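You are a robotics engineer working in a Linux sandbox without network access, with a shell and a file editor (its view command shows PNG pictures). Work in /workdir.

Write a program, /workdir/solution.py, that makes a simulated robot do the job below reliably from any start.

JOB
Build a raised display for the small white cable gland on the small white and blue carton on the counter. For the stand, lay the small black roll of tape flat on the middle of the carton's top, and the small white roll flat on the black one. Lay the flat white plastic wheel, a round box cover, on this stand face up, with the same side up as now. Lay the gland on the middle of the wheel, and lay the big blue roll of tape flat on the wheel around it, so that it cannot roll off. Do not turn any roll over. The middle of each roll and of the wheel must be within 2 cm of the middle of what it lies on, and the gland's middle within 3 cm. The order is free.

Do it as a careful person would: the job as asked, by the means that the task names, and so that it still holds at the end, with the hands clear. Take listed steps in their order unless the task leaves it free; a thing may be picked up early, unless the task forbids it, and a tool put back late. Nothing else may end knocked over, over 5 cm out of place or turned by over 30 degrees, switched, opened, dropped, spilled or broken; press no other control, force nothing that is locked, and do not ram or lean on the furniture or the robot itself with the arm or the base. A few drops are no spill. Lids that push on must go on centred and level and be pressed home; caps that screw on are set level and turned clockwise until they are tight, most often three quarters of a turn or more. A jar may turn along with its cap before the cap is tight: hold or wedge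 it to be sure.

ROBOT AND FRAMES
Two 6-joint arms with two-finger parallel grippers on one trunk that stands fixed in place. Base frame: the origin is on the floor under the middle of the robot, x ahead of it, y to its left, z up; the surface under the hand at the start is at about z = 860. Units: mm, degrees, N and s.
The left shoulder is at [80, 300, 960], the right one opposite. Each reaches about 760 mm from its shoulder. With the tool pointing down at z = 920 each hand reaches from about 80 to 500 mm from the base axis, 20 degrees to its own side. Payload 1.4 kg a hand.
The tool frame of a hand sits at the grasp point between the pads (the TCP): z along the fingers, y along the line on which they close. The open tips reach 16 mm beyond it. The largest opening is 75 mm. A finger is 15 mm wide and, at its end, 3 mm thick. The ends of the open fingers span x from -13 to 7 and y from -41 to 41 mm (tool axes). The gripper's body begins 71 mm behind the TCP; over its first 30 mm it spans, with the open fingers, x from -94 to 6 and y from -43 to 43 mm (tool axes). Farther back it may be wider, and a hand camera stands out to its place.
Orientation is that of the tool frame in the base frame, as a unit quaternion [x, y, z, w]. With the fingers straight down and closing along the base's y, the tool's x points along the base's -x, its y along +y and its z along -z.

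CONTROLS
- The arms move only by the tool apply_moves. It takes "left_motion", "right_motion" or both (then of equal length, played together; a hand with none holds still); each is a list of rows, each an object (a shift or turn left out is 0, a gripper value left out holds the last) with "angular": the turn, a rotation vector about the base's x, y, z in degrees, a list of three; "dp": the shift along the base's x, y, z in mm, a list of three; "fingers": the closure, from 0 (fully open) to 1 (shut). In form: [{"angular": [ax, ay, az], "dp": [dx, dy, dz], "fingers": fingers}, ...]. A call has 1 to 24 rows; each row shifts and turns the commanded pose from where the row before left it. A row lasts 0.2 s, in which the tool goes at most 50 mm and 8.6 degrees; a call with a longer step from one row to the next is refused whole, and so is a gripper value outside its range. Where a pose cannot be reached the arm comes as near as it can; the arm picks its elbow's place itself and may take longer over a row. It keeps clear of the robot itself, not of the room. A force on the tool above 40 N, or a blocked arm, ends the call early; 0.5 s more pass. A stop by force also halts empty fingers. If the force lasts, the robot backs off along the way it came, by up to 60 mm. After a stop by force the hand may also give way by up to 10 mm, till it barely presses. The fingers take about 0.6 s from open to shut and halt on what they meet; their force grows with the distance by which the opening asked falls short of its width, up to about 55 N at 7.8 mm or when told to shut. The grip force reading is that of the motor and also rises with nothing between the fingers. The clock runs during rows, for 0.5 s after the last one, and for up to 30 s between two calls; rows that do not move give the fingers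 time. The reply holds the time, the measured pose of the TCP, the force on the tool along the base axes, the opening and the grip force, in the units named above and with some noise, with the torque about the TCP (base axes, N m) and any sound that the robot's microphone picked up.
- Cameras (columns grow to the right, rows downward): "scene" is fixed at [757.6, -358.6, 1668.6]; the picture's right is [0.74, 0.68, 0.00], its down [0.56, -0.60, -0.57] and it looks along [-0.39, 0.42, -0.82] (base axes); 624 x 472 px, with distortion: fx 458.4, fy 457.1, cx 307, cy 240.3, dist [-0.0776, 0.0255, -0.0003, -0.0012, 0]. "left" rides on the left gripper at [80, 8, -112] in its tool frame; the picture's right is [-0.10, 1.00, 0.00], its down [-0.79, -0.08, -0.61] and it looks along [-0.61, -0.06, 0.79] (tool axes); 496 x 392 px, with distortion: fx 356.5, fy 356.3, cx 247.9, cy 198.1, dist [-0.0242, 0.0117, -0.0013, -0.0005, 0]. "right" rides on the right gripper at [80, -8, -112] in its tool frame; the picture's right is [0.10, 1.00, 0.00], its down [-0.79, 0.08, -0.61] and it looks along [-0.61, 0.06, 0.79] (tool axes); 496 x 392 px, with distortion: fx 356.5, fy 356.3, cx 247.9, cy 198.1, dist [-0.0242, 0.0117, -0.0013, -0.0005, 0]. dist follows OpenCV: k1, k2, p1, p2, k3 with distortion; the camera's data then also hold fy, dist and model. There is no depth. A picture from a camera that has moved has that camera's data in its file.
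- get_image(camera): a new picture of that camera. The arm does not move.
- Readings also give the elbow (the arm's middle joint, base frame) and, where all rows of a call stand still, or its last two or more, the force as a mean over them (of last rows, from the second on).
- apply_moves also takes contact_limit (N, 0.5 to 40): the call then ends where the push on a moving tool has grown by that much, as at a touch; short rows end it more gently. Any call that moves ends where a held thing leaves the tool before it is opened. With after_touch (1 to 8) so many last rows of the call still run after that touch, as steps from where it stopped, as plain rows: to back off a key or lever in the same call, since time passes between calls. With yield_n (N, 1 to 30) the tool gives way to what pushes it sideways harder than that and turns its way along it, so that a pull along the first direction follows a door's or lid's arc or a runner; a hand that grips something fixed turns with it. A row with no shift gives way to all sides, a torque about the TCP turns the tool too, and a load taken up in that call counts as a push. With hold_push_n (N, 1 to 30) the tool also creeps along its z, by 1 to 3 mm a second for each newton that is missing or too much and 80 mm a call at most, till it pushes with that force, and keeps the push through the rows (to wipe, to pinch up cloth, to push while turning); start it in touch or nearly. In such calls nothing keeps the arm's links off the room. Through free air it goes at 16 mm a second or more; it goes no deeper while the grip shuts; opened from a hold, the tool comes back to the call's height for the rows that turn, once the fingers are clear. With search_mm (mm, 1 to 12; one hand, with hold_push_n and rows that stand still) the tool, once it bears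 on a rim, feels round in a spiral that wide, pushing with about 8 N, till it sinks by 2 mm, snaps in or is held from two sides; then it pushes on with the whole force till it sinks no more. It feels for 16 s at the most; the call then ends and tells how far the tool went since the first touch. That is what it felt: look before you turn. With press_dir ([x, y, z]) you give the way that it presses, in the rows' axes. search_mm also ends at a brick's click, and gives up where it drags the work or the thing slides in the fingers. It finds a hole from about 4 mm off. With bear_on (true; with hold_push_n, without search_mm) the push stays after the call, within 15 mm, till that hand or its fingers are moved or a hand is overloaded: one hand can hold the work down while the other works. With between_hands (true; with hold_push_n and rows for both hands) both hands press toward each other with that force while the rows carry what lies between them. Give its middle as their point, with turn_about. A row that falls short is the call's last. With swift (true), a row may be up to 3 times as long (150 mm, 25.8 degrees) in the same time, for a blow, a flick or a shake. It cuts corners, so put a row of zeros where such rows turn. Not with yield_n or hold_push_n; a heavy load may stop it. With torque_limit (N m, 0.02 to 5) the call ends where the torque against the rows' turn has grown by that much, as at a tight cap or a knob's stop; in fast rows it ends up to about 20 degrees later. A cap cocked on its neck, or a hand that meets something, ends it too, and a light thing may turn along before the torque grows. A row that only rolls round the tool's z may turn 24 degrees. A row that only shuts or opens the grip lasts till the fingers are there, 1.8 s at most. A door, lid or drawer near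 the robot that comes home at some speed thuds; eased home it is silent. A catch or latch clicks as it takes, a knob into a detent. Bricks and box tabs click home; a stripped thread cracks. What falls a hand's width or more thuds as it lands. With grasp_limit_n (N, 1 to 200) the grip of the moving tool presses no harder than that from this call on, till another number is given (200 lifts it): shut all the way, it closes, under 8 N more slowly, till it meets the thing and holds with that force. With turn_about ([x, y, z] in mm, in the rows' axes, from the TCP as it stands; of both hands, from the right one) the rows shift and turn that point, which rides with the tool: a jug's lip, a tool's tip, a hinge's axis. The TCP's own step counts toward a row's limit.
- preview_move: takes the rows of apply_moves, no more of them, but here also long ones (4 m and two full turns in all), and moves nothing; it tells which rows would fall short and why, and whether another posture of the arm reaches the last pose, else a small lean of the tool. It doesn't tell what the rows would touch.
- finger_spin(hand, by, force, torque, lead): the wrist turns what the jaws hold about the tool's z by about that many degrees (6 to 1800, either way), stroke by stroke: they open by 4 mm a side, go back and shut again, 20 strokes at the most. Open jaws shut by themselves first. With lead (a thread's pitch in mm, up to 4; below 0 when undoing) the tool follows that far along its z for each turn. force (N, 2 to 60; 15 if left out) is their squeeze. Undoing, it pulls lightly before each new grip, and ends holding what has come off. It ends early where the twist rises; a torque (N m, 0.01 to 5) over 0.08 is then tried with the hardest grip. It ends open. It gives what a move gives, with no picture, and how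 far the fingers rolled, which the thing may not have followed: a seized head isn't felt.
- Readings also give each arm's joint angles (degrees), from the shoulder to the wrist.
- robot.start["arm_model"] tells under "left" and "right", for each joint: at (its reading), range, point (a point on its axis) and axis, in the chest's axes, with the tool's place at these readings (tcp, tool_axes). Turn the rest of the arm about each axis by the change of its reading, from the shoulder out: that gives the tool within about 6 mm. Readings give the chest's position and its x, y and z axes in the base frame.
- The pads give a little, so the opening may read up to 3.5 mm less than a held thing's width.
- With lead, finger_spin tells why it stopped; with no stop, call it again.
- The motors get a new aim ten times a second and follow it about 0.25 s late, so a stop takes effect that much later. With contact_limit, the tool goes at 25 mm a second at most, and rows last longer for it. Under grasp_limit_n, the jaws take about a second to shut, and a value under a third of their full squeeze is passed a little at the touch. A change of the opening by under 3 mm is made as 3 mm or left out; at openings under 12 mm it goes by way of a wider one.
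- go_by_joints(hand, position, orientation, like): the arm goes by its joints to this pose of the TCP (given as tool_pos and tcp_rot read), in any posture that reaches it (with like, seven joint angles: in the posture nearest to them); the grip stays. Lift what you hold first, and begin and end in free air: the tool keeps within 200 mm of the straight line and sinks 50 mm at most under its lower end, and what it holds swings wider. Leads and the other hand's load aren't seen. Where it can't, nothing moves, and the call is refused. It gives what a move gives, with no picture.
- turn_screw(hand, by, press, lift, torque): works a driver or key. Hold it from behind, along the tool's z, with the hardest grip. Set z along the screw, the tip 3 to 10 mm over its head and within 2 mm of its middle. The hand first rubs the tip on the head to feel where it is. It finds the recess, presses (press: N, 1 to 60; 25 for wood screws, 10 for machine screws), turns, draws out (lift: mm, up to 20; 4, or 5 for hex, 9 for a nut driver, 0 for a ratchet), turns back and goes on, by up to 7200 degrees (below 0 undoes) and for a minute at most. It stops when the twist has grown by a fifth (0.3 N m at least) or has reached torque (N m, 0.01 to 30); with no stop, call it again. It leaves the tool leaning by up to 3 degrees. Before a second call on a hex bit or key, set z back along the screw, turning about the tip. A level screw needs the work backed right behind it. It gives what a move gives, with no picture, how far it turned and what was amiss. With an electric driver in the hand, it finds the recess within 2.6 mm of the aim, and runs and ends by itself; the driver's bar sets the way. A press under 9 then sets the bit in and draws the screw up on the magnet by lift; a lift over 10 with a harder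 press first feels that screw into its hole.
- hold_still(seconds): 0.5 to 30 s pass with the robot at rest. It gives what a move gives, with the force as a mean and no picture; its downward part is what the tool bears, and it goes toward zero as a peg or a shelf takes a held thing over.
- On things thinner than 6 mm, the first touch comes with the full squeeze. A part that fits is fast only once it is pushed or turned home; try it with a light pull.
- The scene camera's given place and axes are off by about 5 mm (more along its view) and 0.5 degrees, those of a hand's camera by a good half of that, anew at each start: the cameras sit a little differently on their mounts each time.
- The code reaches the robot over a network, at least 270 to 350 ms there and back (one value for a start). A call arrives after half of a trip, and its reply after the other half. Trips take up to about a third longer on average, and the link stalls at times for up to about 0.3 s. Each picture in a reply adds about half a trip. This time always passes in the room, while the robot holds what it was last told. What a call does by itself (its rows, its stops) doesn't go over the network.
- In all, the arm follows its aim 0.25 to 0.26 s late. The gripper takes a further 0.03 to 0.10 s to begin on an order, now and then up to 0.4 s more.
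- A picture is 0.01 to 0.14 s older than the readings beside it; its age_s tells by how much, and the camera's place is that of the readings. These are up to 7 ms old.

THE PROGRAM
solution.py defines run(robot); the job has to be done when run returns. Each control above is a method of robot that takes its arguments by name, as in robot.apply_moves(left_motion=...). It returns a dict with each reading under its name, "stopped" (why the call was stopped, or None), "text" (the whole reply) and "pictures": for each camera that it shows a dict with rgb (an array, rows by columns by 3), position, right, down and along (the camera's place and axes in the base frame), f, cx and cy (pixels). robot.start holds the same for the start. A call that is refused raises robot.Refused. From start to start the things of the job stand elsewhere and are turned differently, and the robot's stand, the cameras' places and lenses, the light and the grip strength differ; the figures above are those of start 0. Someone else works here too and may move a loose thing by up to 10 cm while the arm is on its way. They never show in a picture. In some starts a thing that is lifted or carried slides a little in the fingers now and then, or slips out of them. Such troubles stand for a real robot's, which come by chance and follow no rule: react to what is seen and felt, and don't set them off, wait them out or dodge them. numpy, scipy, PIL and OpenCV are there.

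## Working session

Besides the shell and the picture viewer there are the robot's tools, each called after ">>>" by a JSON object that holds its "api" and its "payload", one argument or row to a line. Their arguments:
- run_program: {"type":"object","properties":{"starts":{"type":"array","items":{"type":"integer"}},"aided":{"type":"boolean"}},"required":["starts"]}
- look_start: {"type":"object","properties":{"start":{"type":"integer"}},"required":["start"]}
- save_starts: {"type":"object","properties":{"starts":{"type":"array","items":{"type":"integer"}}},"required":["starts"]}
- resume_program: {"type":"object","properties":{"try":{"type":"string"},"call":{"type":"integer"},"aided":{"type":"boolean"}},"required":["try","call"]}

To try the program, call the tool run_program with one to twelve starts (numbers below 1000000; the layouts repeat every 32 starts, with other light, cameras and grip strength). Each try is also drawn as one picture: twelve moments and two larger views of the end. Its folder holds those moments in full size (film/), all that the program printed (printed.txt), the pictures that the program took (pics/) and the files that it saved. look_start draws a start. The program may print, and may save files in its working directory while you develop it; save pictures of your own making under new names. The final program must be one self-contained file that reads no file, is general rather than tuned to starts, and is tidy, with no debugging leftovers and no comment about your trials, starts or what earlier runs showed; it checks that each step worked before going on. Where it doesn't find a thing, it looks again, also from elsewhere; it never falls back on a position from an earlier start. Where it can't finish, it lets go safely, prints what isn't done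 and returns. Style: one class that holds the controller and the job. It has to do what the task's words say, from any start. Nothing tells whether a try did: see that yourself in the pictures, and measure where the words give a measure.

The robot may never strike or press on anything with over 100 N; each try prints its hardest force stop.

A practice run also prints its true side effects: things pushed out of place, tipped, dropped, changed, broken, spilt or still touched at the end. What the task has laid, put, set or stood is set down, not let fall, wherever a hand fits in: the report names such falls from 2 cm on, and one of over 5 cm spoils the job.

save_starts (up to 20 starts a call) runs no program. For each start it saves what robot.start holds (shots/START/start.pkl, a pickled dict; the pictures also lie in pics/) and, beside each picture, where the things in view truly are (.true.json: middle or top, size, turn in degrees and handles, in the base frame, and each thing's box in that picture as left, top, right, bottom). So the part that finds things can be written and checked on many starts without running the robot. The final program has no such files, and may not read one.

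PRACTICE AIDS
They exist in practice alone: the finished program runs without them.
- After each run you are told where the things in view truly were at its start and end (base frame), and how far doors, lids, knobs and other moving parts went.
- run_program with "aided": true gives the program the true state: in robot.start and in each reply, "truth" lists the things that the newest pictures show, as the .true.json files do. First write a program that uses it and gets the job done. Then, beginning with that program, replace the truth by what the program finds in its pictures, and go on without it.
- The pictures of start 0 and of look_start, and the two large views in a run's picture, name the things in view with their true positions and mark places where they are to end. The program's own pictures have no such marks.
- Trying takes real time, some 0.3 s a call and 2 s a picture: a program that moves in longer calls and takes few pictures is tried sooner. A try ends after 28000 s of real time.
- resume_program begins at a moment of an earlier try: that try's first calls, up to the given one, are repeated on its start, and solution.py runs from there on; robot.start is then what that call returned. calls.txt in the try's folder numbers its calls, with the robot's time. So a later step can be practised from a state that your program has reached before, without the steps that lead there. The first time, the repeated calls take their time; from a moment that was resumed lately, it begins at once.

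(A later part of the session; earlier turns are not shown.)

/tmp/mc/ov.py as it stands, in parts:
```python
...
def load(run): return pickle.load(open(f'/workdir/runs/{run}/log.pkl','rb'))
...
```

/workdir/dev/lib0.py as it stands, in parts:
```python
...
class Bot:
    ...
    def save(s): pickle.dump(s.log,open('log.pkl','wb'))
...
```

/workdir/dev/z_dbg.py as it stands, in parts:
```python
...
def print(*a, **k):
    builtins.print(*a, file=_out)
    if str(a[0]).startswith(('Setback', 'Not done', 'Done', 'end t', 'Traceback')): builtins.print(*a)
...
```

View /workdir/runs/023_start102/film.png

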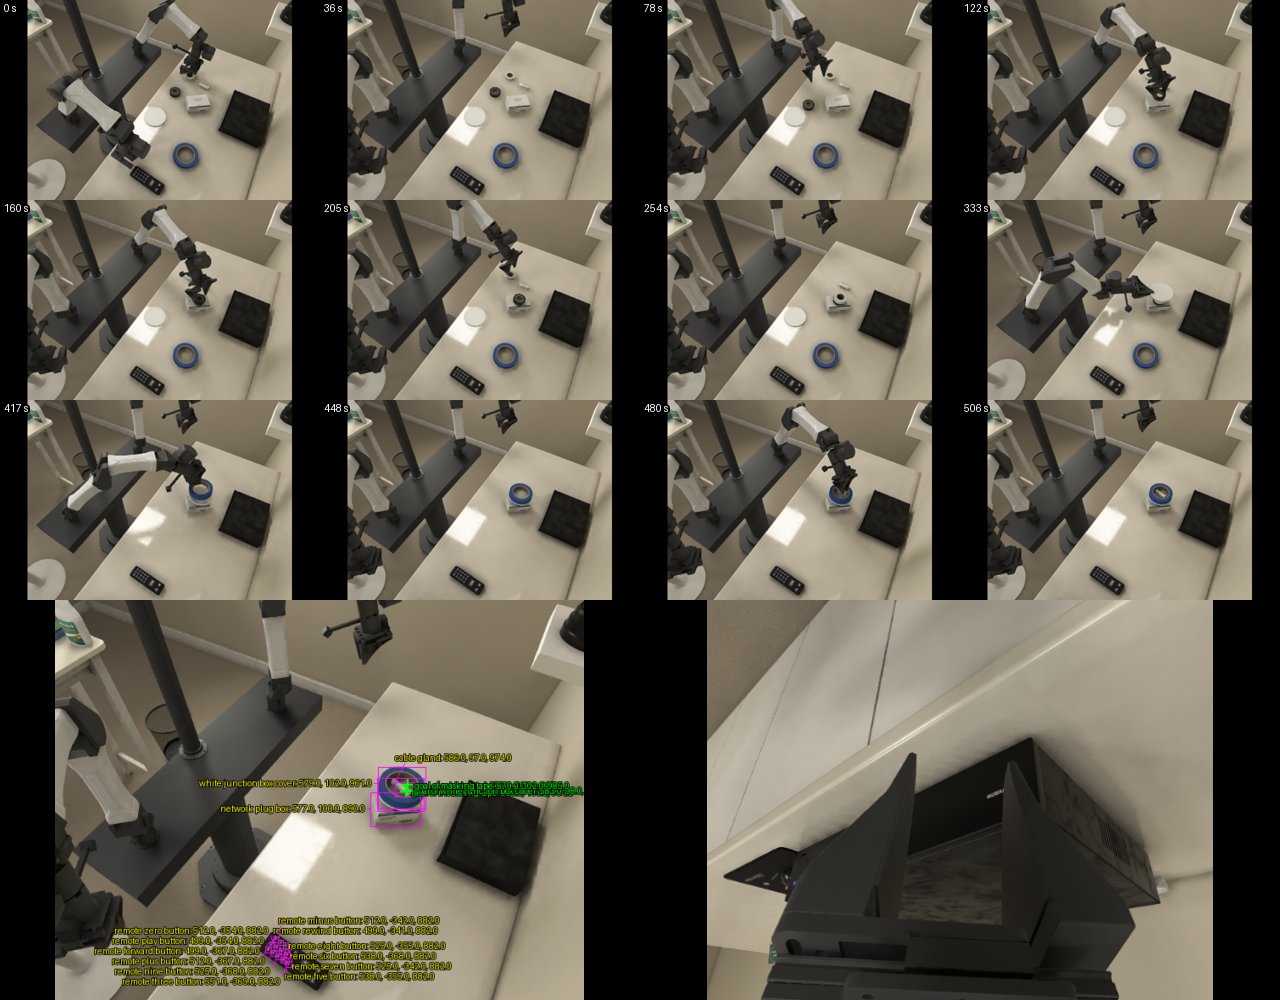

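>>> {"api": "run_program", "payload": {
  "starts": [106,107,108,109,110,111,112,113]
}}

```text
start 106: the program ran to its end; ended at 524 s after 290 calls; force stops 0; side effects: none; picture: runs/024_start106/film.png
truly, at the start (base frame, mm): insulating tape middle [464.0, 17.0, 869.0], turned -32.0 degrees; network plug box middle [587.0, 80.0, 890.0], turned 74.0 degrees; insulating tape middle [483.0, 171.0, 869.0], turned -52.0 degrees; white junction box cover middle [470.0, -120.0, 863.0], turned -90.0 degrees; cable gland middle [618.0, 200.0, 870.0], turned -91.0 degrees; masking tape middle [686.0, -266.0, 872.0], turned 150.0 degrees; gland nut middle [588.0, 201.0, 868.0], turned -91.0 degrees; remote control middle [605.0, -406.0, 871.0], turned -92.0 degrees; remote all views button middle [630.0, -407.0, 882.0], slid to -0.0 (shut 0.0, open 2.0); remote power button middle [660.0, -397.0, 882.0], slid to -0.0 (shut 0.0, open 2.0); remote view button middle [660.0, -419.0, 882.0], slid to -0.0 (shut 0.0, open 2.0); left cupboard left door middle [422.0, 342.0, 448.0], turned to 0.0 degrees (shut 0.0, open 95.0)
truly, at the end (base frame, mm): network plug box middle [587.0, 80.0, 890.0], turned 74.0 degrees; white junction box cover middle [593.0, 80.0, 961.0], turned -54.0 degrees; cable gland middle [603.0, 77.0, 974.0], turned -112.0 degrees; masking tape middle [592.0, 81.0, 977.0], turned -157.0 degrees; remote forward button middle [549.0, -417.0, 882.0], slid to -0.0 (shut 0.0, open 1.0); remote plus button middle [562.0, -417.0, 882.0], slid to -0.0 (shut 0.0, open 1.0); remote control middle [605.0, -406.0, 871.0], turned -92.0 degrees; first camera lead middle [-110.0, -564.0, 948.0]; first dome camera eyeball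 middle [-68.0, -702.0, 994.0], turned to 40.0 degrees (shut 0.0, open 75.0); remote all views button middle [630.0, -407.0, 882.0], slid to -0.0 (shut 0.0, open 2.0); first dome camera hood middle [-68.0, -702.0, 994.0], turned -90.0 degrees; first dome camera middle [-68.0, -702.0, 953.0], turned -90.0 degrees; first dome camera lens barrel middle [-85.0, -705.0, 1015.0], turned to -0.0 degrees (shut -175.0, open 175.0); remote view button middle [660.0, -419.0, 882.0], slid to -0.0 (shut 0.0, open 2.0); remote power button middle [660.0, -397.0, 882.0], slid to -0.0 (shut 0.0, open 2.0)
truly, parts that move: remote all views button slides from 0 (shut) to 2 (open) mm: -0 at the start, -0 to -0 on the way, -0 at the end; remote power button slides from 0 (shut) to 2 (open) mm: -0 at the start, -0 to -0 on the way, -0 at the end; remote view button slides from 0 (shut) to 2 (open) mm: -0 at the start, -0 to -0 on the way, -0 at the end; left cupboard left door turns from 0 (shut) to 95 (open) degrees: 0 at the start, 0 to 0 on the way, 0 at the end; first dome camera eyeball turns from 0 (shut) to 75 (open) degrees: 40 at the start, 40 to 40 on the way, 40 at the end; first dome camera lens barrel turns from -175 (shut) to 175 (open) degrees: -0 at the start, -0 to -0 on the way, -0 at the end; left cupboard right door turns from 0 (shut) to 95 (open) degrees: 0 at the start, 0 to 0 on the way, 0 at the end; remote forward button slides from 0 (shut) to 1 (open) mm: -0 at the start, -0 to -0 on the way, -0 at the end
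Done. Off the middle: black roll 4 mm, white roll 5 mm, wheel 4 mm, blue roll 1 mm, gland 5 mm.

start 107: the program ran to its end; ended at 468 s after 246 calls; force stops 0; side effects: none; picture: runs/024_start107/film.png
truly, at the start (base frame, mm): insulating tape middle [489.0, 57.0, 869.0], turned 3.0 degrees; network plug box middle [633.0, 23.0, 890.0], turned 37.0 degrees; insulating tape middle [449.0, 295.0, 869.0], turned 58.0 degrees; white junction box cover middle [470.0, -120.0, 863.0], turned -90.0 degrees; cable gland middle [618.0, 200.0, 870.0], turned -91.0 degrees; masking tape middle [648.0, -149.0, 872.0], turned -38.0 degrees; remote rewind button middle [549.0, -391.0, 882.0], slid to -0.0 (shut 0.0, open 1.0); remote play button middle [549.0, -404.0, 882.0], slid to -0.0 (shut 0.0, open 1.0); remote minus button middle [562.0, -392.0, 882.0], slid to -0.0 (shut 0.0, open 1.0); remote forward button middle [549.0, -417.0, 882.0], slid to -0.0 (shut 0.0, open 1.0); remote zero button middle [562.0, -404.0, 882.0], slid to -0.0 (shut 0.0, open 1.0); remote seven button middle [575.0, -392.0, 882.0], slid to -0.0 (shut 0.0, open 1.0); remote plus button middle [562.0, -417.0, 882.0], slid to -0.0 (shut 0.0, open 1.0); remote eight button middle [575.0, -405.0, 882.0], slid to -0.0 (shut 0.0, open 1.0); remote four button middle [588.0, -392.0, 882.0], slid to -0.0 (shut 0.0, open 1.0); remote nine button middle [575.0, -418.0, 882.0], slid to -0.0 (shut 0.0, open 1.0)
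truly, at the end (base frame, mm): insulating tape middle [636.0, 22.0, 929.0], turned 8.0 degrees; network plug box middle [633.0, 23.0, 890.0], turned 37.0 degrees; white junction box cover middle [635.0, 24.0, 961.0], turned -59.0 degrees; cable gland middle [648.0, 23.0, 974.0], turned -115.0 degrees; masking tape middle [640.0, 27.0, 977.0], turned -19.0 degrees; remote forward button middle [549.0, -417.0, 882.0], slid to -0.0 (shut 0.0, open 1.0); remote play button middle [549.0, -404.0, 882.0], slid to -0.0 (shut 0.0, open 1.0); remote rewind button middle [549.0, -391.0, 882.0], slid to -0.0 (shut 0.0, open 1.0); remote plus button middle [562.0, -417.0, 882.0], slid to -0.0 (shut 0.0, open 1.0); remote zero button middle [562.0, -404.0, 882.0], slid to -0.0 (shut 0.0, open 1.0); remote minus button middle [562.0, -392.0, 882.0], slid to -0.0 (shut 0.0, open 1.0); remote nine button middle [575.0, -418.0, 882.0], slid to -0.0 (shut 0.0, open 1.0); remote eight button middle [575.0, -405.0, 882.0], slid to -0.0 (shut 0.0, open 1.0); remote seven button middle [575.0, -392.0, 882.0], slid to -0.0 (shut 0.0, open 1.0); remote six button middle [588.0, -418.0, 882.0], slid to -0.0 (shut 0.0, open 1.0); remote five button middle [588.0, -405.0, 882.0], slid to -0.0 (shut 0.0, open 1.0)
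truly, parts that move: remote rewind button slides from 0 (shut) to 1 (open) mm: -0 at the start, -0 to -0 on the way, -0 at the end; remote play button slides from 0 (shut) to 1 (open) mm: -0 at the start, -0 to -0 on the way, -0 at the end; remote minus button slides from 0 (shut) to 1 (open) mm: -0 at the start, -0 to -0 on the way, -0 at the end; remote forward button slides from 0 (shut) to 1 (open) mm: -0 at the start, -0 to -0 on the way, -0 at the end; remote zero button slides from 0 (shut) to 1 (open) mm: -0 at the start, -0 to -0 on the way, -0 at the end; remote seven button slides from 0 (shut) to 1 (open) mm: -0 at the start, -0 to -0 on the way, -0 at the end; remote plus button slides from 0 (shut) to 1 (open) mm: -0 at the start, -0 to -0 on the way, -0 at the end; remote eight button slides from 0 (shut) to 1 (open) mm: -0 at the start, -0 to -0 on the way, -0 at the end
Done. Off the middle: black roll 3 mm, white roll 3 mm, wheel 5 mm, blue roll 6 mm, gland 6 mm.

start 108: the program ran to its end; ended at 572 s after 311 calls; force stops 0; side effects: none; picture: runs/024_start108/film.png
truly, at the start (base frame, mm): insulating tape middle [536.0, 76.0, 869.0], turned 102.0 degrees; network plug box middle [668.0, 39.0, 890.0], turned -155.0 degrees; insulating tape middle [542.0, 180.0, 869.0], turned -9.0 degrees; white junction box cover middle [520.0, -120.0, 863.0], turned -90.0 degrees; cable gland middle [668.0, 200.0, 870.0], turned -91.0 degrees; masking tape middle [705.0, -265.0, 872.0], turned -47.0 degrees; remote rewind button middle [599.0, -391.0, 882.0], slid to -0.0 (shut 0.0, open 1.0); remote play button middle [599.0, -404.0, 882.0], slid to -0.0 (shut 0.0, open 1.0); remote forward button middle [599.0, -417.0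, 882.0], slid to -0.0 (shut 0.0, open 1.0); remote minus button middle [612.0, -392.0, 882.0], slid to -0.0 (shut 0.0, open 1.0); remote zero button middle [612.0, -404.0, 882.0], slid to -0.0 (shut 0.0, open 1.0); remote plus button middle [612.0, -417.0, 882.0], slid to -0.0 (shut 0.0, open 1.0); remote seven button middle [625.0, -392.0, 882.0], slid to -0.0 (shut 0.0, open 1.0); remote eight button middle [625.0, -405.0, 882.0], slid to -0.0 (shut 0.0, open 1.0); remote nine button middle [625.0, -418.0, 882.0], slid to -0.0 (shut 0.0, open 1.0); remote four button middle [638.0, -392.0, 882.0], slid to -0.0 (shut 0.0, open 1.0)
truly, at the end (base frame, mm): insulating tape middle [669.0, 40.0, 929.0], turned 105.0 degrees; network plug box middle [668.0, 39.0, 890.0], turned -155.0 degrees; white junction box cover middle [670.0, 39.0, 961.0], turned -62.0 degrees; cable gland middle [682.0, 32.0, 974.0], turned -114.0 degrees; masking tape middle [670.0, 39.0, 977.0], turned -9.0 degrees; remote forward button middle [599.0, -417.0, 882.0], slid to -0.0 (shut 0.0, open 1.0); remote play button middle [599.0, -404.0, 882.0], slid to -0.0 (shut 0.0, open 1.0); remote rewind button middle [599.0, -391.0, 882.0], slid to -0.0 (shut 0.0, open 1.0); remote plus button middle [612.0, -417.0, 882.0], slid to -0.0 (shut 0.0, open 1.0); remote zero button middle [612.0, -404.0, 882.0], slid to -0.0 (shut 0.0, open 1.0); remote minus button middle [612.0, -392.0, 882.0], slid to -0.0 (shut 0.0, open 1.0); remote nine button middle [625.0, -418.0, 882.0], slid to -0.0 (shut 0.0, open 1.0); remote eight button middle [625.0, -405.0, 882.0], slid to -0.0 (shut 0.0, open 1.0); remote seven button middle [625.0, -392.0, 882.0], slid to -0.0 (shut 0.0, open 1.0); remote six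 button middle [638.0, -418.0, 882.0], slid to -0.0 (shut 0.0, open 1.0); remote five button middle [638.0, -405.0, 882.0], slid to -0.0 (shut 0.0, open 1.0)
truly, parts that move: remote rewind button slides from 0 (shut) to 1 (open) mm: -0 at the start, -0 to -0 on the way, -0 at the end; remote play button slides from 0 (shut) to 1 (open) mm: -0 at the start, -0 to -0 on the way, -0 at the end; remote forward button slides from 0 (shut) to 1 (open) mm: -0 at the start, -0 to -0 on the way, -0 at the end; remote minus button slides from 0 (shut) to 1 (open) mm: -0 at the start, -0 to -0 on the way, -0 at the end; remote zero button slides from 0 (shut) to 1 (open) mm: -0 at the start, -0 to -0 on the way, -0 at the end; remote plus button slides from 0 (shut) to 1 (open) mm: -0 at the start, -0 to -0 on the way, -0 at the end; remote seven button slides from 0 (shut) to 1 (open) mm: -0 at the start, -0 to -0 on the way, -0 at the end; remote eight button slides from 0 (shut) to 1 (open) mm: -0 at the start, -0 to -0 on the way, -0 at the end
Done. Off the middle: black roll 2 mm, white roll 4 mm, wheel 2 mm, blue roll 0 mm, gland 7 mm.

start 109: the program ran to its end; ended at 781 s after 360 calls; force stops 0; side effects: none; picture: runs/024_start109/film.png
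truly, at the start (base frame, mm): insulating tape middle [427.0, 125.0, 869.0], turned 127.0 degrees; network plug box middle [572.0, 138.0, 890.0], turned 148.0 degrees; insulating tape middle [432.0, 231.0, 869.0], turned -99.0 degrees; white junction box cover middle [470.0, -70.0, 863.0], turned -90.0 degrees; cable gland middle [618.0, 250.0, 870.0], turned -91.0 degrees; masking tape middle [670.0, -158.0, 872.0], turned 158.0 degrees; gland nut middle [588.0, 251.0, 868.0], turned -91.0 degrees; remote control middle [605.0, -356.0, 871.0], turned -92.0 degrees; remote all views button middle [630.0, -357.0, 882.0], slid to -0.0 (shut 0.0, open 2.0); remote power button middle [660.0, -347.0, 882.0], slid to -0.0 (shut 0.0, open 2.0); remote view button middle [660.0, -369.0, 882.0], slid to -0.0 (shut 0.0, open 2.0); left cupboard left door middle [421.0, 393.0, 448.0], turned to 0.0 degrees (shut 0.0, open 95.0)
truly, at the end (base frame, mm): network plug box middle [572.0, 138.0, 890.0], turned 148.0 degrees; white junction box cover middle [577.0, 138.0, 961.0], turned -66.0 degrees; cable gland middle [587.0, 133.0, 975.0], turned -108.0 degrees; masking tape middle [576.0, 137.0, 977.0], turned -160.0 degrees; first dome camera eyeball middle [-68.0, -652.0, 994.0], turned to 40.0 degrees (shut 0.0, open 75.0); first dome camera hood middle [-68.0, -652.0, 994.0], turned -90.0 degrees; first dome camera pan ring middle [-68.0, -652.0, 964.0], turned to 10.0 degrees (shut -175.0, open 175.0); first dome camera middle [-68.0, -652.0, 953.0], turned -90.0 degrees; first dome camera lens barrel middle [-85.0, -655.0, 1015.0], turned to -0.0 degrees (shut -175.0, open 175.0); first camera lead middle [-110.0, -514.0, 948.0]; remote control middle [605.0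, -356.0, 871.0], turned -92.0 degrees; remote all views button middle [630.0, -357.0, 882.0], slid to -0.0 (shut 0.0, open 2.0); remote view button middle [660.0, -369.0, 882.0], slid to -0.0 (shut 0.0, open 2.0); first camera lead splitter middle [-178.0, -461.0, 950.0], turned -75.0 degrees
truly, parts that move: remote all views button slides from 0 (shut) to 2 (open) mm: -0 at the start, -0 to -0 on the way, -0 at the end; remote power button slides from 0 (shut) to 2 (open) mm: -0 at the start, -0 to -0 on the way, -0 at the end; remote view button slides from 0 (shut) to 2 (open) mm: -0 at the start, -0 to -0 on the way, -0 at the end; left cupboard left door turns from 0 (shut) to 95 (open) degrees: 0 at the start, 0 to 0 on the way, 0 at the end; first dome camera eyeball turns from 0 (shut) to 75 (open) degrees: 40 at the start, 40 to 40 on the way, 40 at the end; first dome camera pan ring turns from -175 (shut) to 175 (open) degrees: 10 at the start, 10 to 10 on the way, 10 at the end; first dome camera lens barrel turns from -175 (shut) to 175 (open) degrees: -0 at the start, -0 to -0 on the way, -0 at the end; left cupboard right door turns from 0 (shut) to 95 (open) degrees: 0 at the start, 0 to 0 on the way, 0 at the end
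Setback: the blue roll slipped out of the fingers.
Done. Off the middle: black roll 4 mm, white roll 4 mm, wheel 3 mm, blue roll 1 mm, gland 4 mm.

start 110: the program ran to its end; ended at 618 s after 311 calls; force stops 0; side effects: none; picture: runs/024_start110/film.png
truly, at the start (base frame, mm): insulating tape middle [426.0, 86.0, 869.0], turned 27.0 degrees; network plug box middle [651.0, 47.0, 890.0], turned 54.0 degrees; insulating tape middle [443.0, 246.0, 869.0], turned -43.0 degrees; white junction box cover middle [470.0, -120.0, 863.0], turned -90.0 degrees; cable gland middle [618.0, 200.0, 870.0], turned -91.0 degrees; masking tape middle [701.0, -279.0, 872.0], turned -138.0 degrees; remote rewind button middle [549.0, -391.0, 882.0], slid to -0.0 (shut 0.0, open 1.0); remote play button middle [549.0, -404.0, 882.0], slid to -0.0 (shut 0.0, open 1.0); remote minus button middle [562.0, -392.0, 882.0], slid to -0.0 (shut 0.0, open 1.0); remote forward button middle [549.0, -417.0, 882.0], slid to -0.0 (shut 0.0, open 1.0); remote zero button middle [562.0, -404.0, 882.0], slid to -0.0 (shut 0.0, open 1.0); remote seven button middle [575.0, -392.0, 882.0], slid to -0.0 (shut 0.0, open 1.0); remote plus button middle [562.0, -417.0, 882.0], slid to -0.0 (shut 0.0, open 1.0); remote eight button middle [575.0, -405.0, 882.0], slid to -0.0 (shut 0.0, open 1.0); remote four button middle [588.0, -392.0, 882.0], slid to -0.0 (shut 0.0, open 1.0); remote nine button middle [575.0, -418.0, 882.0], slid to -0.0 (shut 0.0, open 1.0)
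truly, at the end (base frame, mm): insulating tape middle [656.0, 47.0, 929.0], turned 35.0 degrees; network plug box middle [651.0, 47.0, 890.0], turned 54.0 degrees; white junction box cover middle [655.0, 47.0, 961.0], turned -52.0 degrees; cable gland middle [665.0, 39.0, 975.0], turned -113.0 degrees; masking tape middle [654.0, 45.0, 977.0], turned -97.0 degrees; remote forward button middle [549.0, -417.0, 882.0], slid to -0.0 (shut 0.0, open 1.0); remote play button middle [549.0, -404.0, 882.0], slid to -0.0 (shut 0.0, open 1.0); remote rewind button middle [549.0, -391.0, 882.0], slid to -0.0 (shut 0.0, open 1.0); remote plus button middle [562.0, -417.0, 882.0], slid to -0.0 (shut 0.0, open 1.0); remote zero button middle [562.0, -404.0, 882.0], slid to -0.0 (shut 0.0, open 1.0); remote minus button middle [562.0, -392.0, 882.0], slid to -0.0 (shut 0.0, open 1.0); remote nine button middle [575.0, -418.0, 882.0], slid to -0.0 (shut 0.0, open 1.0); remote eight button middle [575.0, -405.0, 882.0], slid to -0.0 (shut 0.0, open 1.0); remote seven button middle [575.0, -392.0, 882.0], slid to -0.0 (shut 0.0, open 1.0); remote six button middle [588.0, -418.0, 882.0], slid to -0.0 (shut 0.0, open 1.0); remote five button middle [588.0, -405.0, 882.0], slid to -0.0 (shut 0.0, open 1.0)
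truly, parts that move: remote rewind button slides from 0 (shut) to 1 (open) mm: -0 at the start, -0 to -0 on the way, -0 at the end; remote play button slides from 0 (shut) to 1 (open) mm: -0 at the start, -0 to -0 on the way, -0 at the end; remote minus button slides from 0 (shut) to 1 (open) mm: -0 at the start, -0 to -0 on the way, -0 at the end; remote forward button slides from 0 (shut) to 1 (open) mm: -0 at the start, -0 to -0 on the way, -0 at the end; remote zero button slides from 0 (shut) to 1 (open) mm: -0 at the start, -0 to -0 on the way, -0 at the end; remote seven button slides from 0 (shut) to 1 (open) mm: -0 at the start, -0 to -0 on the way, -0 at the end; remote plus button slides from 0 (shut) to 1 (open) mm: -0 at the start, -0 to -0 on the way, -0 at the end; remote eight button slides from 0 (shut) to 1 (open) mm: -0 at the start, -0 to -0 on the way, -0 at the end
Setback: the blue roll slipped out of the fingers.
Done. Off the middle: black roll 5 mm, white roll 3 mm, wheel 2 mm, blue roll 2 mm, gland 5 mm.

start 111: the program ran to its end; ended at 452 s after 229 calls; force stops 0; side effects: none; picture: runs/024_start111/film.png
truly, at the start (base frame, mm): insulating tape middle [470.0, 72.0, 869.0], turned -75.0 degrees; network plug box middle [606.0, 3.0, 890.0], turned 15.0 degrees; insulating tape middle [537.0, 264.0, 869.0], turned 73.0 degrees; white junction box cover middle [470.0, -120.0, 863.0], turned -90.0 degrees; cable gland middle [618.0, 200.0, 870.0], turned -91.0 degrees; masking tape middle [616.0, -262.0, 872.0], turned 160.0 degrees; gland nut middle [588.0, 201.0, 868.0], turned -91.0 degrees; remote control middle [605.0, -406.0, 871.0], turned -92.0 degrees; remote all views button middle [630.0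, -407.0, 882.0], slid to -0.0 (shut 0.0, open 2.0); left cupboard left door middle [422.0, 342.0, 448.0], turned to 0.0 degrees (shut 0.0, open 95.0)
truly, at the end (base frame, mm): network plug box middle [606.0, 3.0, 890.0], turned 15.0 degrees; white junction box cover middle [609.0, 5.0, 961.0], turned -69.0 degrees; cable gland middle [618.0, -1.0, 975.0], turned -117.0 degrees; masking tape middle [609.0, 4.0, 977.0], turned -176.0 degrees; remote forward button middle [549.0, -417.0, 882.0], slid to -0.0 (shut 0.0, open 1.0); remote plus button middle [562.0, -417.0, 882.0], slid to -0.0 (shut 0.0, open 1.0); remote control middle [605.0, -406.0, 871.0], turned -92.0 degrees; first camera lead middle [-110.0, -564.0, 948.0]; first dome camera eyeball middle [-68.0, -702.0, 994.0], turned to 40.0 degrees (shut 0.0, open 75.0); first dome camera hood middle [-68.0, -702.0, 994.0], turned -90.0 degrees; first dome camera middle [-68.0, -702.0, 953.0], turned -90.0 degrees; remote all views button middle [630.0, -407.0, 882.0], slid to -0.0 (shut 0.0, open 2.0); second camera power socket middle [-24.0, -834.0, 950.0], turned -160.0 degrees; first camera lead splitter middle [-178.0, -511.0, 950.0], turned -75.0 degrees
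truly, parts that move: remote all views button slides from 0 (shut) to 2 (open) mm: -0 at the start, -0 to -0 on the way, -0 at the end; left cupboard left door turns from 0 (shut) to 95 (open) degrees: 0 at the start, 0 to 0 on the way, 0 at the end; first dome camera eyeball turns from 0 (shut) to 75 (open) degrees: 40 at the start, 40 to 40 on the way, 40 at the end; first dome camera lens barrel turns from -175 (shut) to 175 (open) degrees: -0 at the start, -0 to -0 on the way, -0 at the end; remote rewind button slides from 0 (shut) to 1 (open) mm: -0 at the start, -0 to -0 on the way, -0 at the end; remote view button slides from 0 (shut) to 2 (open) mm: -0 at the start, -0 to -0 on the way, -0 at the end; remote four button slides from 0 (shut) to 1 (open) mm: -0 at the start, -0 to -0 on the way, -0 at the end; remote three button slides from 0 (shut) to 1 (open) mm: -0 at the start, -0 to -0 on the way, -0 at the end
Setback: the black roll wasn't where it had been seen.
Done. Off the middle: black roll 2 mm, white roll 3 mm, wheel 5 mm, blue roll 0 mm, gland 4 mm.

start 112: the program ran to its end; ended at 462 s after 241 calls; force stops 0; side effects: none; picture: runs/024_start112/film.png
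truly, at the start (base frame, mm): insulating tape middle [373.0, 42.0, 869.0], turned 126.0 degrees; network plug box middle [564.0, 14.0, 890.0], turned 6.0 degrees; insulating tape middle [403.0, 153.0, 869.0], turned -44.0 degrees; white junction box cover middle [420.0, -120.0, 863.0], turned -90.0 degrees; cable gland middle [568.0, 200.0, 870.0], turned -91.0 degrees; masking tape middle [664.0, -215.0, 872.0], turned -33.0 degrees; remote rewind button middle [499.0, -391.0, 882.0], slid to -0.0 (shut 0.0, open 1.0); remote play button middle [499.0, -404.0, 882.0], slid to -0.0 (shut 0.0, open 1.0); remote minus button middle [512.0, -392.0, 882.0], slid to -0.0 (shut 0.0, open 1.0); remote forward button middle [499.0, -417.0, 882.0], slid to -0.0 (shut 0.0, open 1.0); remote zero button middle [512.0, -404.0, 882.0], slid to -0.0 (shut 0.0, open 1.0); remote seven button middle [525.0, -392.0, 882.0], slid to -0.0 (shut 0.0, open 1.0); remote plus button middle [512.0, -417.0, 882.0], slid to -0.0 (shut 0.0, open 1.0); remote eight button middle [525.0, -405.0, 882.0], slid to -0.0 (shut 0.0, open 1.0); remote four button middle [538.0, -392.0, 882.0], slid to -0.0 (shut 0.0, open 1.0); gland nut middle [538.0, 201.0, 868.0], turned -91.0 degrees
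truly, at the end (base frame, mm): network plug box middle [564.0, 14.0, 890.0], turned 6.0 degrees; white junction box cover middle [567.0, 13.0, 961.0], turned -58.0 degrees; cable gland middle [576.0, 10.0, 974.0], turned -121.0 degrees; masking tape middle [569.0, 15.0, 977.0], turned -18.0 degrees; remote forward button middle [499.0, -417.0, 882.0], slid to -0.0 (shut 0.0, open 1.0); remote play button middle [499.0, -404.0, 882.0], slid to -0.0 (shut 0.0, open 1.0); remote rewind button middle [499.0, -391.0, 882.0], slid to -0.0 (shut 0.0, open 1.0); remote plus button middle [512.0, -417.0, 882.0], slid to -0.0 (shut 0.0, open 1.0); remote zero button middle [512.0, -404.0, 882.0], slid to -0.0 (shut 0.0, open 1.0); remote minus button middle [512.0, -392.0, 882.0], slid to -0.0 (shut 0.0, open 1.0); remote nine button middle [525.0, -418.0, 882.0], slid to -0.0 (shut 0.0, open 1.0); remote eight button middle [525.0, -405.0, 882.0], slid to -0.0 (shut 0.0, open 1.0); remote seven button middle [525.0, -392.0, 882.0], slid to -0.0 (shut 0.0, open 1.0); remote six button middle [538.0, -418.0, 882.0], slid to -0.0 (shut 0.0, open 1.0); remote five button middle [538.0, -405.0, 882.0], slid to -0.0 (shut 0.0, open 1.0); remote four button middle [538.0, -392.0, 882.0], slid to -0.0 (shut 0.0, open 1.0)
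truly, parts that move: remote rewind button slides from 0 (shut) to 1 (open) mm: -0 at the start, -0 to -0 on the way, -0 at the end; remote play button slides from 0 (shut) to 1 (open) mm: -0 at the start, -0 to -0 on the way, -0 at the end; remote minus button slides from 0 (shut) to 1 (open) mm: -0 at the start, -0 to -0 on the way, -0 at the end; remote forward button slides from 0 (shut) to 1 (open) mm: -0 at the start, -0 to -0 on the way, -0 at the end; remote zero button slides from 0 (shut) to 1 (open) mm: -0 at the start, -0 to -0 on the way, -0 at the end; remote seven button slides from 0 (shut) to 1 (open) mm: -0 at the start, -0 to -0 on the way, -0 at the end; remote plus button slides from 0 (shut) to 1 (open) mm: -0 at the start, -0 to -0 on the way, -0 at the end; remote eight button slides from 0 (shut) to 1 (open) mm: -0 at the start, -0 to -0 on the way, -0 at the end
Done. Off the middle: black roll 1 mm, white roll 5 mm, wheel 3 mm, blue roll 2 mm, gland 2 mm.

start 113: the program ran to its end; ended at 497 s after 239 calls; force stops 0; side effects: none; picture: runs/024_start113/film.png
truly, at the start (base frame, mm): insulating tape middle [412.0, 170.0, 869.0], turned -173.0 degrees; network plug box middle [525.0, 120.0, 890.0], turned -79.0 degrees; insulating tape middle [453.0, 300.0, 869.0], turned 167.0 degrees; white junction box cover middle [420.0, -70.0, 863.0], turned -90.0 degrees; cable gland middle [568.0, 250.0, 870.0], turned -91.0 degrees; masking tape middle [574.0, -219.0, 872.0], turned -149.0 degrees; remote rewind button middle [499.0, -341.0, 882.0], slid to -0.0 (shut 0.0, open 1.0); remote play button middle [499.0, -354.0, 882.0], slid to -0.0 (shut 0.0, open 1.0); remote forward button middle [499.0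, -367.0, 882.0], slid to -0.0 (shut 0.0, open 1.0); remote minus button middle [512.0, -342.0, 882.0], slid to -0.0 (shut 0.0, open 1.0); remote zero button middle [512.0, -354.0, 882.0], slid to -0.0 (shut 0.0, open 1.0); remote plus button middle [512.0, -367.0, 882.0], slid to -0.0 (shut 0.0, open 1.0); remote seven button middle [525.0, -342.0, 882.0], slid to -0.0 (shut 0.0, open 1.0); remote eight button middle [525.0, -355.0, 882.0], slid to -0.0 (shut 0.0, open 1.0); remote nine button middle [525.0, -368.0, 882.0], slid to -0.0 (shut 0.0, open 1.0); gland nut middle [538.0, 251.0, 868.0], turned -91.0 degrees
truly, at the end (base frame, mm): insulating tape middle [529.0, 117.0, 929.0], turned 175.0 degrees; network plug box middle [525.0, 120.0, 890.0], turned -79.0 degrees; white junction box cover middle [530.0, 122.0, 961.0], turned -64.0 degrees; cable gland middle [539.0, 118.0, 974.0], turned -111.0 degrees; masking tape middle [529.0, 123.0, 977.0], turned -105.0 degrees; remote forward button middle [499.0, -367.0, 882.0], slid to -0.0 (shut 0.0, open 1.0); remote play button middle [499.0, -354.0, 882.0], slid to -0.0 (shut 0.0, open 1.0); remote plus button middle [512.0, -367.0, 882.0], slid to -0.0 (shut 0.0, open 1.0); remote rewind button middle [499.0, -341.0, 882.0], slid to -0.0 (shut 0.0, open 1.0); remote zero button middle [512.0, -354.0, 882.0], slid to -0.0 (shut 0.0, open 1.0); remote nine button middle [525.0, -368.0, 882.0], slid to -0.0 (shut 0.0, open 1.0); remote minus button middle [512.0, -342.0, 882.0], slid to -0.0 (shut 0.0, open 1.0); remote eight button middle [525.0, -355.0, 882.0], slid to -0.0 (shut 0.0, open 1.0); remote six button middle [538.0, -368.0, 882.0], slid to -0.0 (shut 0.0, open 1.0); remote seven button middle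 [525.0, -342.0, 882.0], slid to -0.0 (shut 0.0, open 1.0); remote five button middle [538.0, -355.0, 882.0], slid to -0.0 (shut 0.0, open 1.0)
truly, parts that move: remote rewind button slides from 0 (shut) to 1 (open) mm: -0 at the start, -0 to -0 on the way, -0 at the end; remote play button slides from 0 (shut) to 1 (open) mm: -0 at the start, -0 to -0 on the way, -0 at the end; remote forward button slides from 0 (shut) to 1 (open) mm: -0 at the start, -0 to -0 on the way, -0 at the end; remote minus button slides from 0 (shut) to 1 (open) mm: -0 at the start, -0 to -0 on the way, -0 at the end; remote zero button slides from 0 (shut) to 1 (open) mm: -0 at the start, -0 to -0 on the way, -0 at the end; remote plus button slides from 0 (shut) to 1 (open) mm: -0 at the start, -0 to -0 on the way, -0 at the end; remote seven button slides from 0 (shut) to 1 (open) mm: -0 at the start, -0 to -0 on the way, -0 at the end; remote eight button slides from 0 (shut) to 1 (open) mm: -0 at the start, -0 to -0 on the way, -0 at the end
Setback: the black roll wasn't where it had been seen.
Done. Off the middle: black roll 5 mm, white roll 1 mm, wheel 4 mm, blue roll 1 mm, gland 2 mm.
```

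View /workdir/runs/024_start109/film.png

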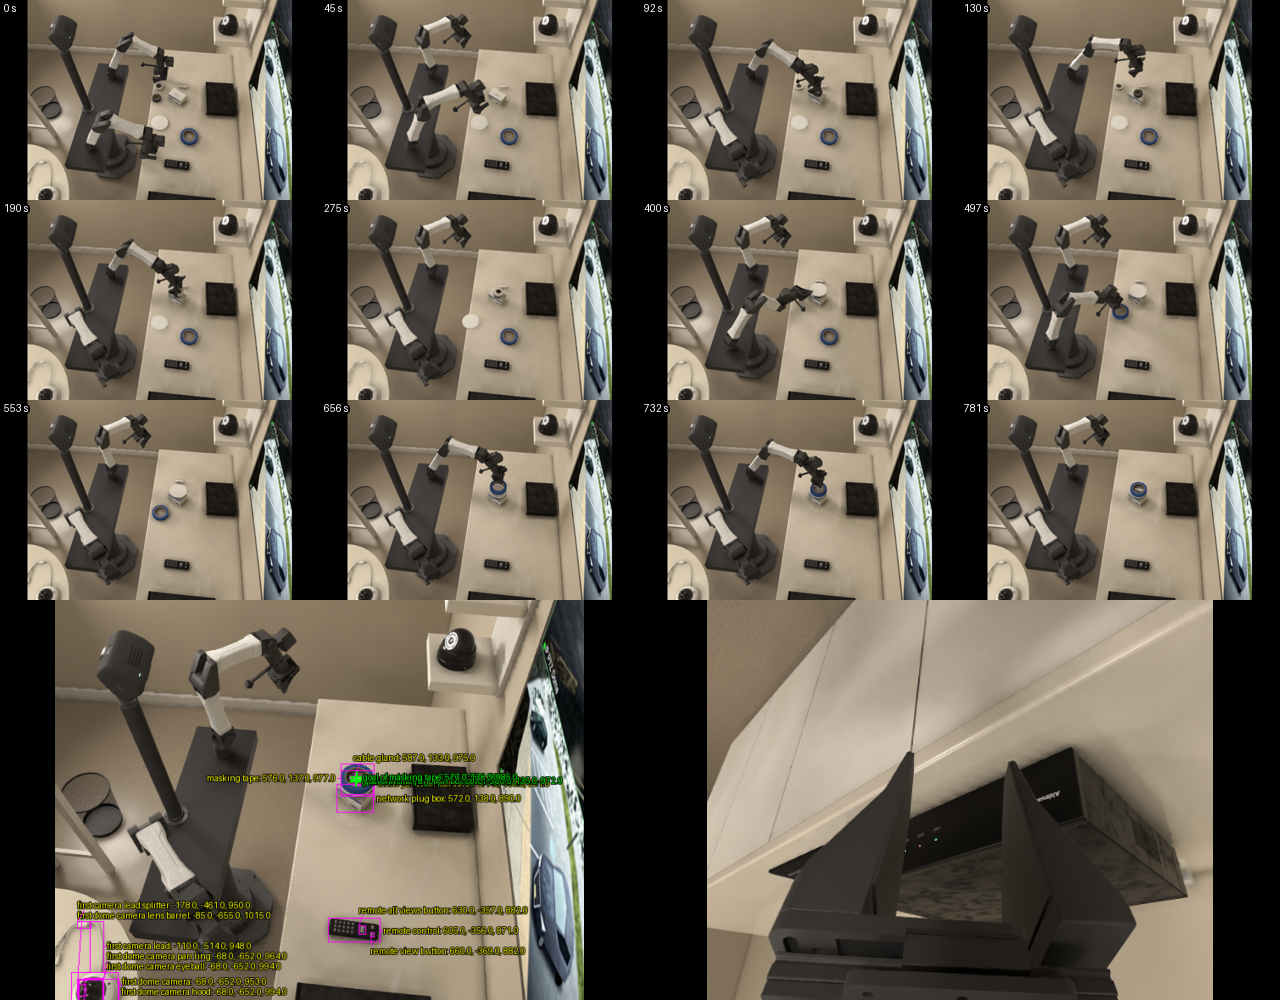

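```bash
cd /workdir; for r in 023_start102 024_start109 024_start110; do echo $r; cat runs/$r/printed.txt; grep -n -i "left the tool\|stopped" runs/$r/calls.txt | cut -c1-250 | head; done; sed -n 1,12p runs/024_start109/calls.txt | cut -c1-300
```

```text
023_start102
Setback: the black roll wasn't where it had been seen.
Setback: the white roll slipped out of the fingers.
Done. Off the middle: black roll 3 mm, white roll 3 mm, wheel 5 mm, blue roll 1 mm, gland 1 mm.
024_start109
Setback: the blue roll slipped out of the fingers.
Done. Off the middle: black roll 4 mm, white roll 4 mm, wheel 3 mm, blue roll 1 mm, gland 4 mm.
024_start110
Setback: the blue roll slipped out of the fingers.
Done. Off the middle: black roll 5 mm, white roll 3 mm, wheel 2 mm, blue roll 2 mm, gland 5 mm.
1 2.5 s apply_moves
2 5.1 s apply_moves
3 8.3 s apply_moves
4 11.5 s apply_moves
5 11.8 s get_image
6 18.9 s apply_moves
7 19.2 s get_image
8 23.7 s apply_moves
9 24.0 s get_image
10 27.4 s apply_moves
11 27.7 s get_image
12 32.3 s apply_moves
```

```bash
cd /workdir; python - <<'E'
import glob, json, os
from PIL import Image, ImageDraw
import numpy as np
for r in ('023_start102','024_start109','024_start110'):
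    fs = sorted(glob.glob(f'runs/{r}/pics/*.json'))
    print(r, ' '.join(os.path.basename(f)[:5]+('' if 'scene' in f else '@%d'%json.load(open(f))['position'][2]) for f in fs))
E
```

```text
023_start102 000_l@998 000_r@996 000_s 007_s 010_l@1082 012_l@1080 015_l@1083 017_l@1077 024_r@1081 027_r@1064 029_r@1071 032_r@1077 040_l@941 045_s 048_l@1080 055_l@942 068_s 069_l@995 078_s 079_l@973 101_l@1011 106_s 109_l@940 119_s 121_l@1081 126_l@940 135_s 136_l@1014 139_s 140_l@994 154_l@1038 158_s 164_r@991 171_r@949 174_r@949 178_r@948 181_r@948 184_r@993 188_s 193_r@993 195_r@950 204_s 205_r@999 209_s 210_r@981 225_r@1008 228_s 230_l@1080 237_r@915 252_s 253_r@1007 257_s 258_r@991 266_r@1041 270_s 274_l@939 283_s 284_l@1049 288_s 289_l@1033 301_l@1069 305_s
024_start109 000_l@997 000_r@997 000_s 007_s 010_l@1081 012_l@1080 015_l@1082 018_l@1070 025_r@1082 028_r@1063 030_r@1078 033_r@1075 039_l@935 048_s 049_l@989 053_s 054_l@971 069_l@1004 075_s 078_l@1083 083_l@936 094_s 095_l@1009 104_s 105_l@992 122_l@1027 126_s 128_l@1084 135_r@980 142_r@936 145_r@937 149_r@937 152_r@937 155_r@979 160_s 162_l@1084 169_l@937 178_s 179_l@930 185_s 186_l@914 198_l@947 201_s 203_l@1083 210_r@980 212_r@934 219_s 220_r@1000 223_s 224_r@981 237_r@1004 240_s 242_l@1084 248_r@935 267_s 268_r@928 275_s 276_r@911 289_r@945 294_s 296_l@1083 302_l@939 311_s 313_l@1082 315_l@1077 322_l@939 330_s 331_l@1037 337_s 338_l@1019 352_l@1066 354_s 356_l@1082 360_l@937 370_s 371_l@1046 377_s 378_l@1046 400_l@1076 404_s
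024_start110 000_l@998 000_r@995 000_s 007_s 010_l@1081 012_l@1081 015_l@1071 018_l@1070 025_r@1083 028_r@1074 030_r@1080 033_r@1081 040_l@932 049_s 050_l@985 059_s 060_l@970 074_l@1013 078_s 080_l@1081 086_l@924 101_s 102_l@1000 111_s 112_l@982 122_l@1032 126_s 128_l@1082 136_r@991 144_r@956 148_r@956 151_r@956 154_r@955 157_r@997 161_s 163_l@1081 170_l@964 172_l@920 180_s 181_l@1003 183_s 184_l@987 196_l@1015 199_s 203_r@937 221_s 223_r@1072 231_r@937 247_s 248_r@940 250_s 251_r@924 271_r@956 275_s 277_l@1079 282_l@917 292_s 293_l@1008 297_s 298_l@998 313_l@1050 317_s 321_l@931 331_s 332_l@1027 335_s 336_l@1020 347_l@1054 350_s
```

```bash
cd /workdir; python - <<'E'
from PIL import Image
rows = [('023_start102','106','119'),('024_start109','294','311'),('024_start110','199','221')]
W,H=624,472
im = Image.new('RGB',(W*2*2//3,H*3*2//3))
for i,(r,a,b) in enumerate(rows):
    for j,k in enumerate((a,b)):
        im.paste(Image.open(f'runs/{r}/pics/{k}_scene.png').resize((W*2//3,H*2//3)),(j*W*2//3,i*H*2//3))
im.save('viz/slips.png')
E
```

```text
(no output)
```

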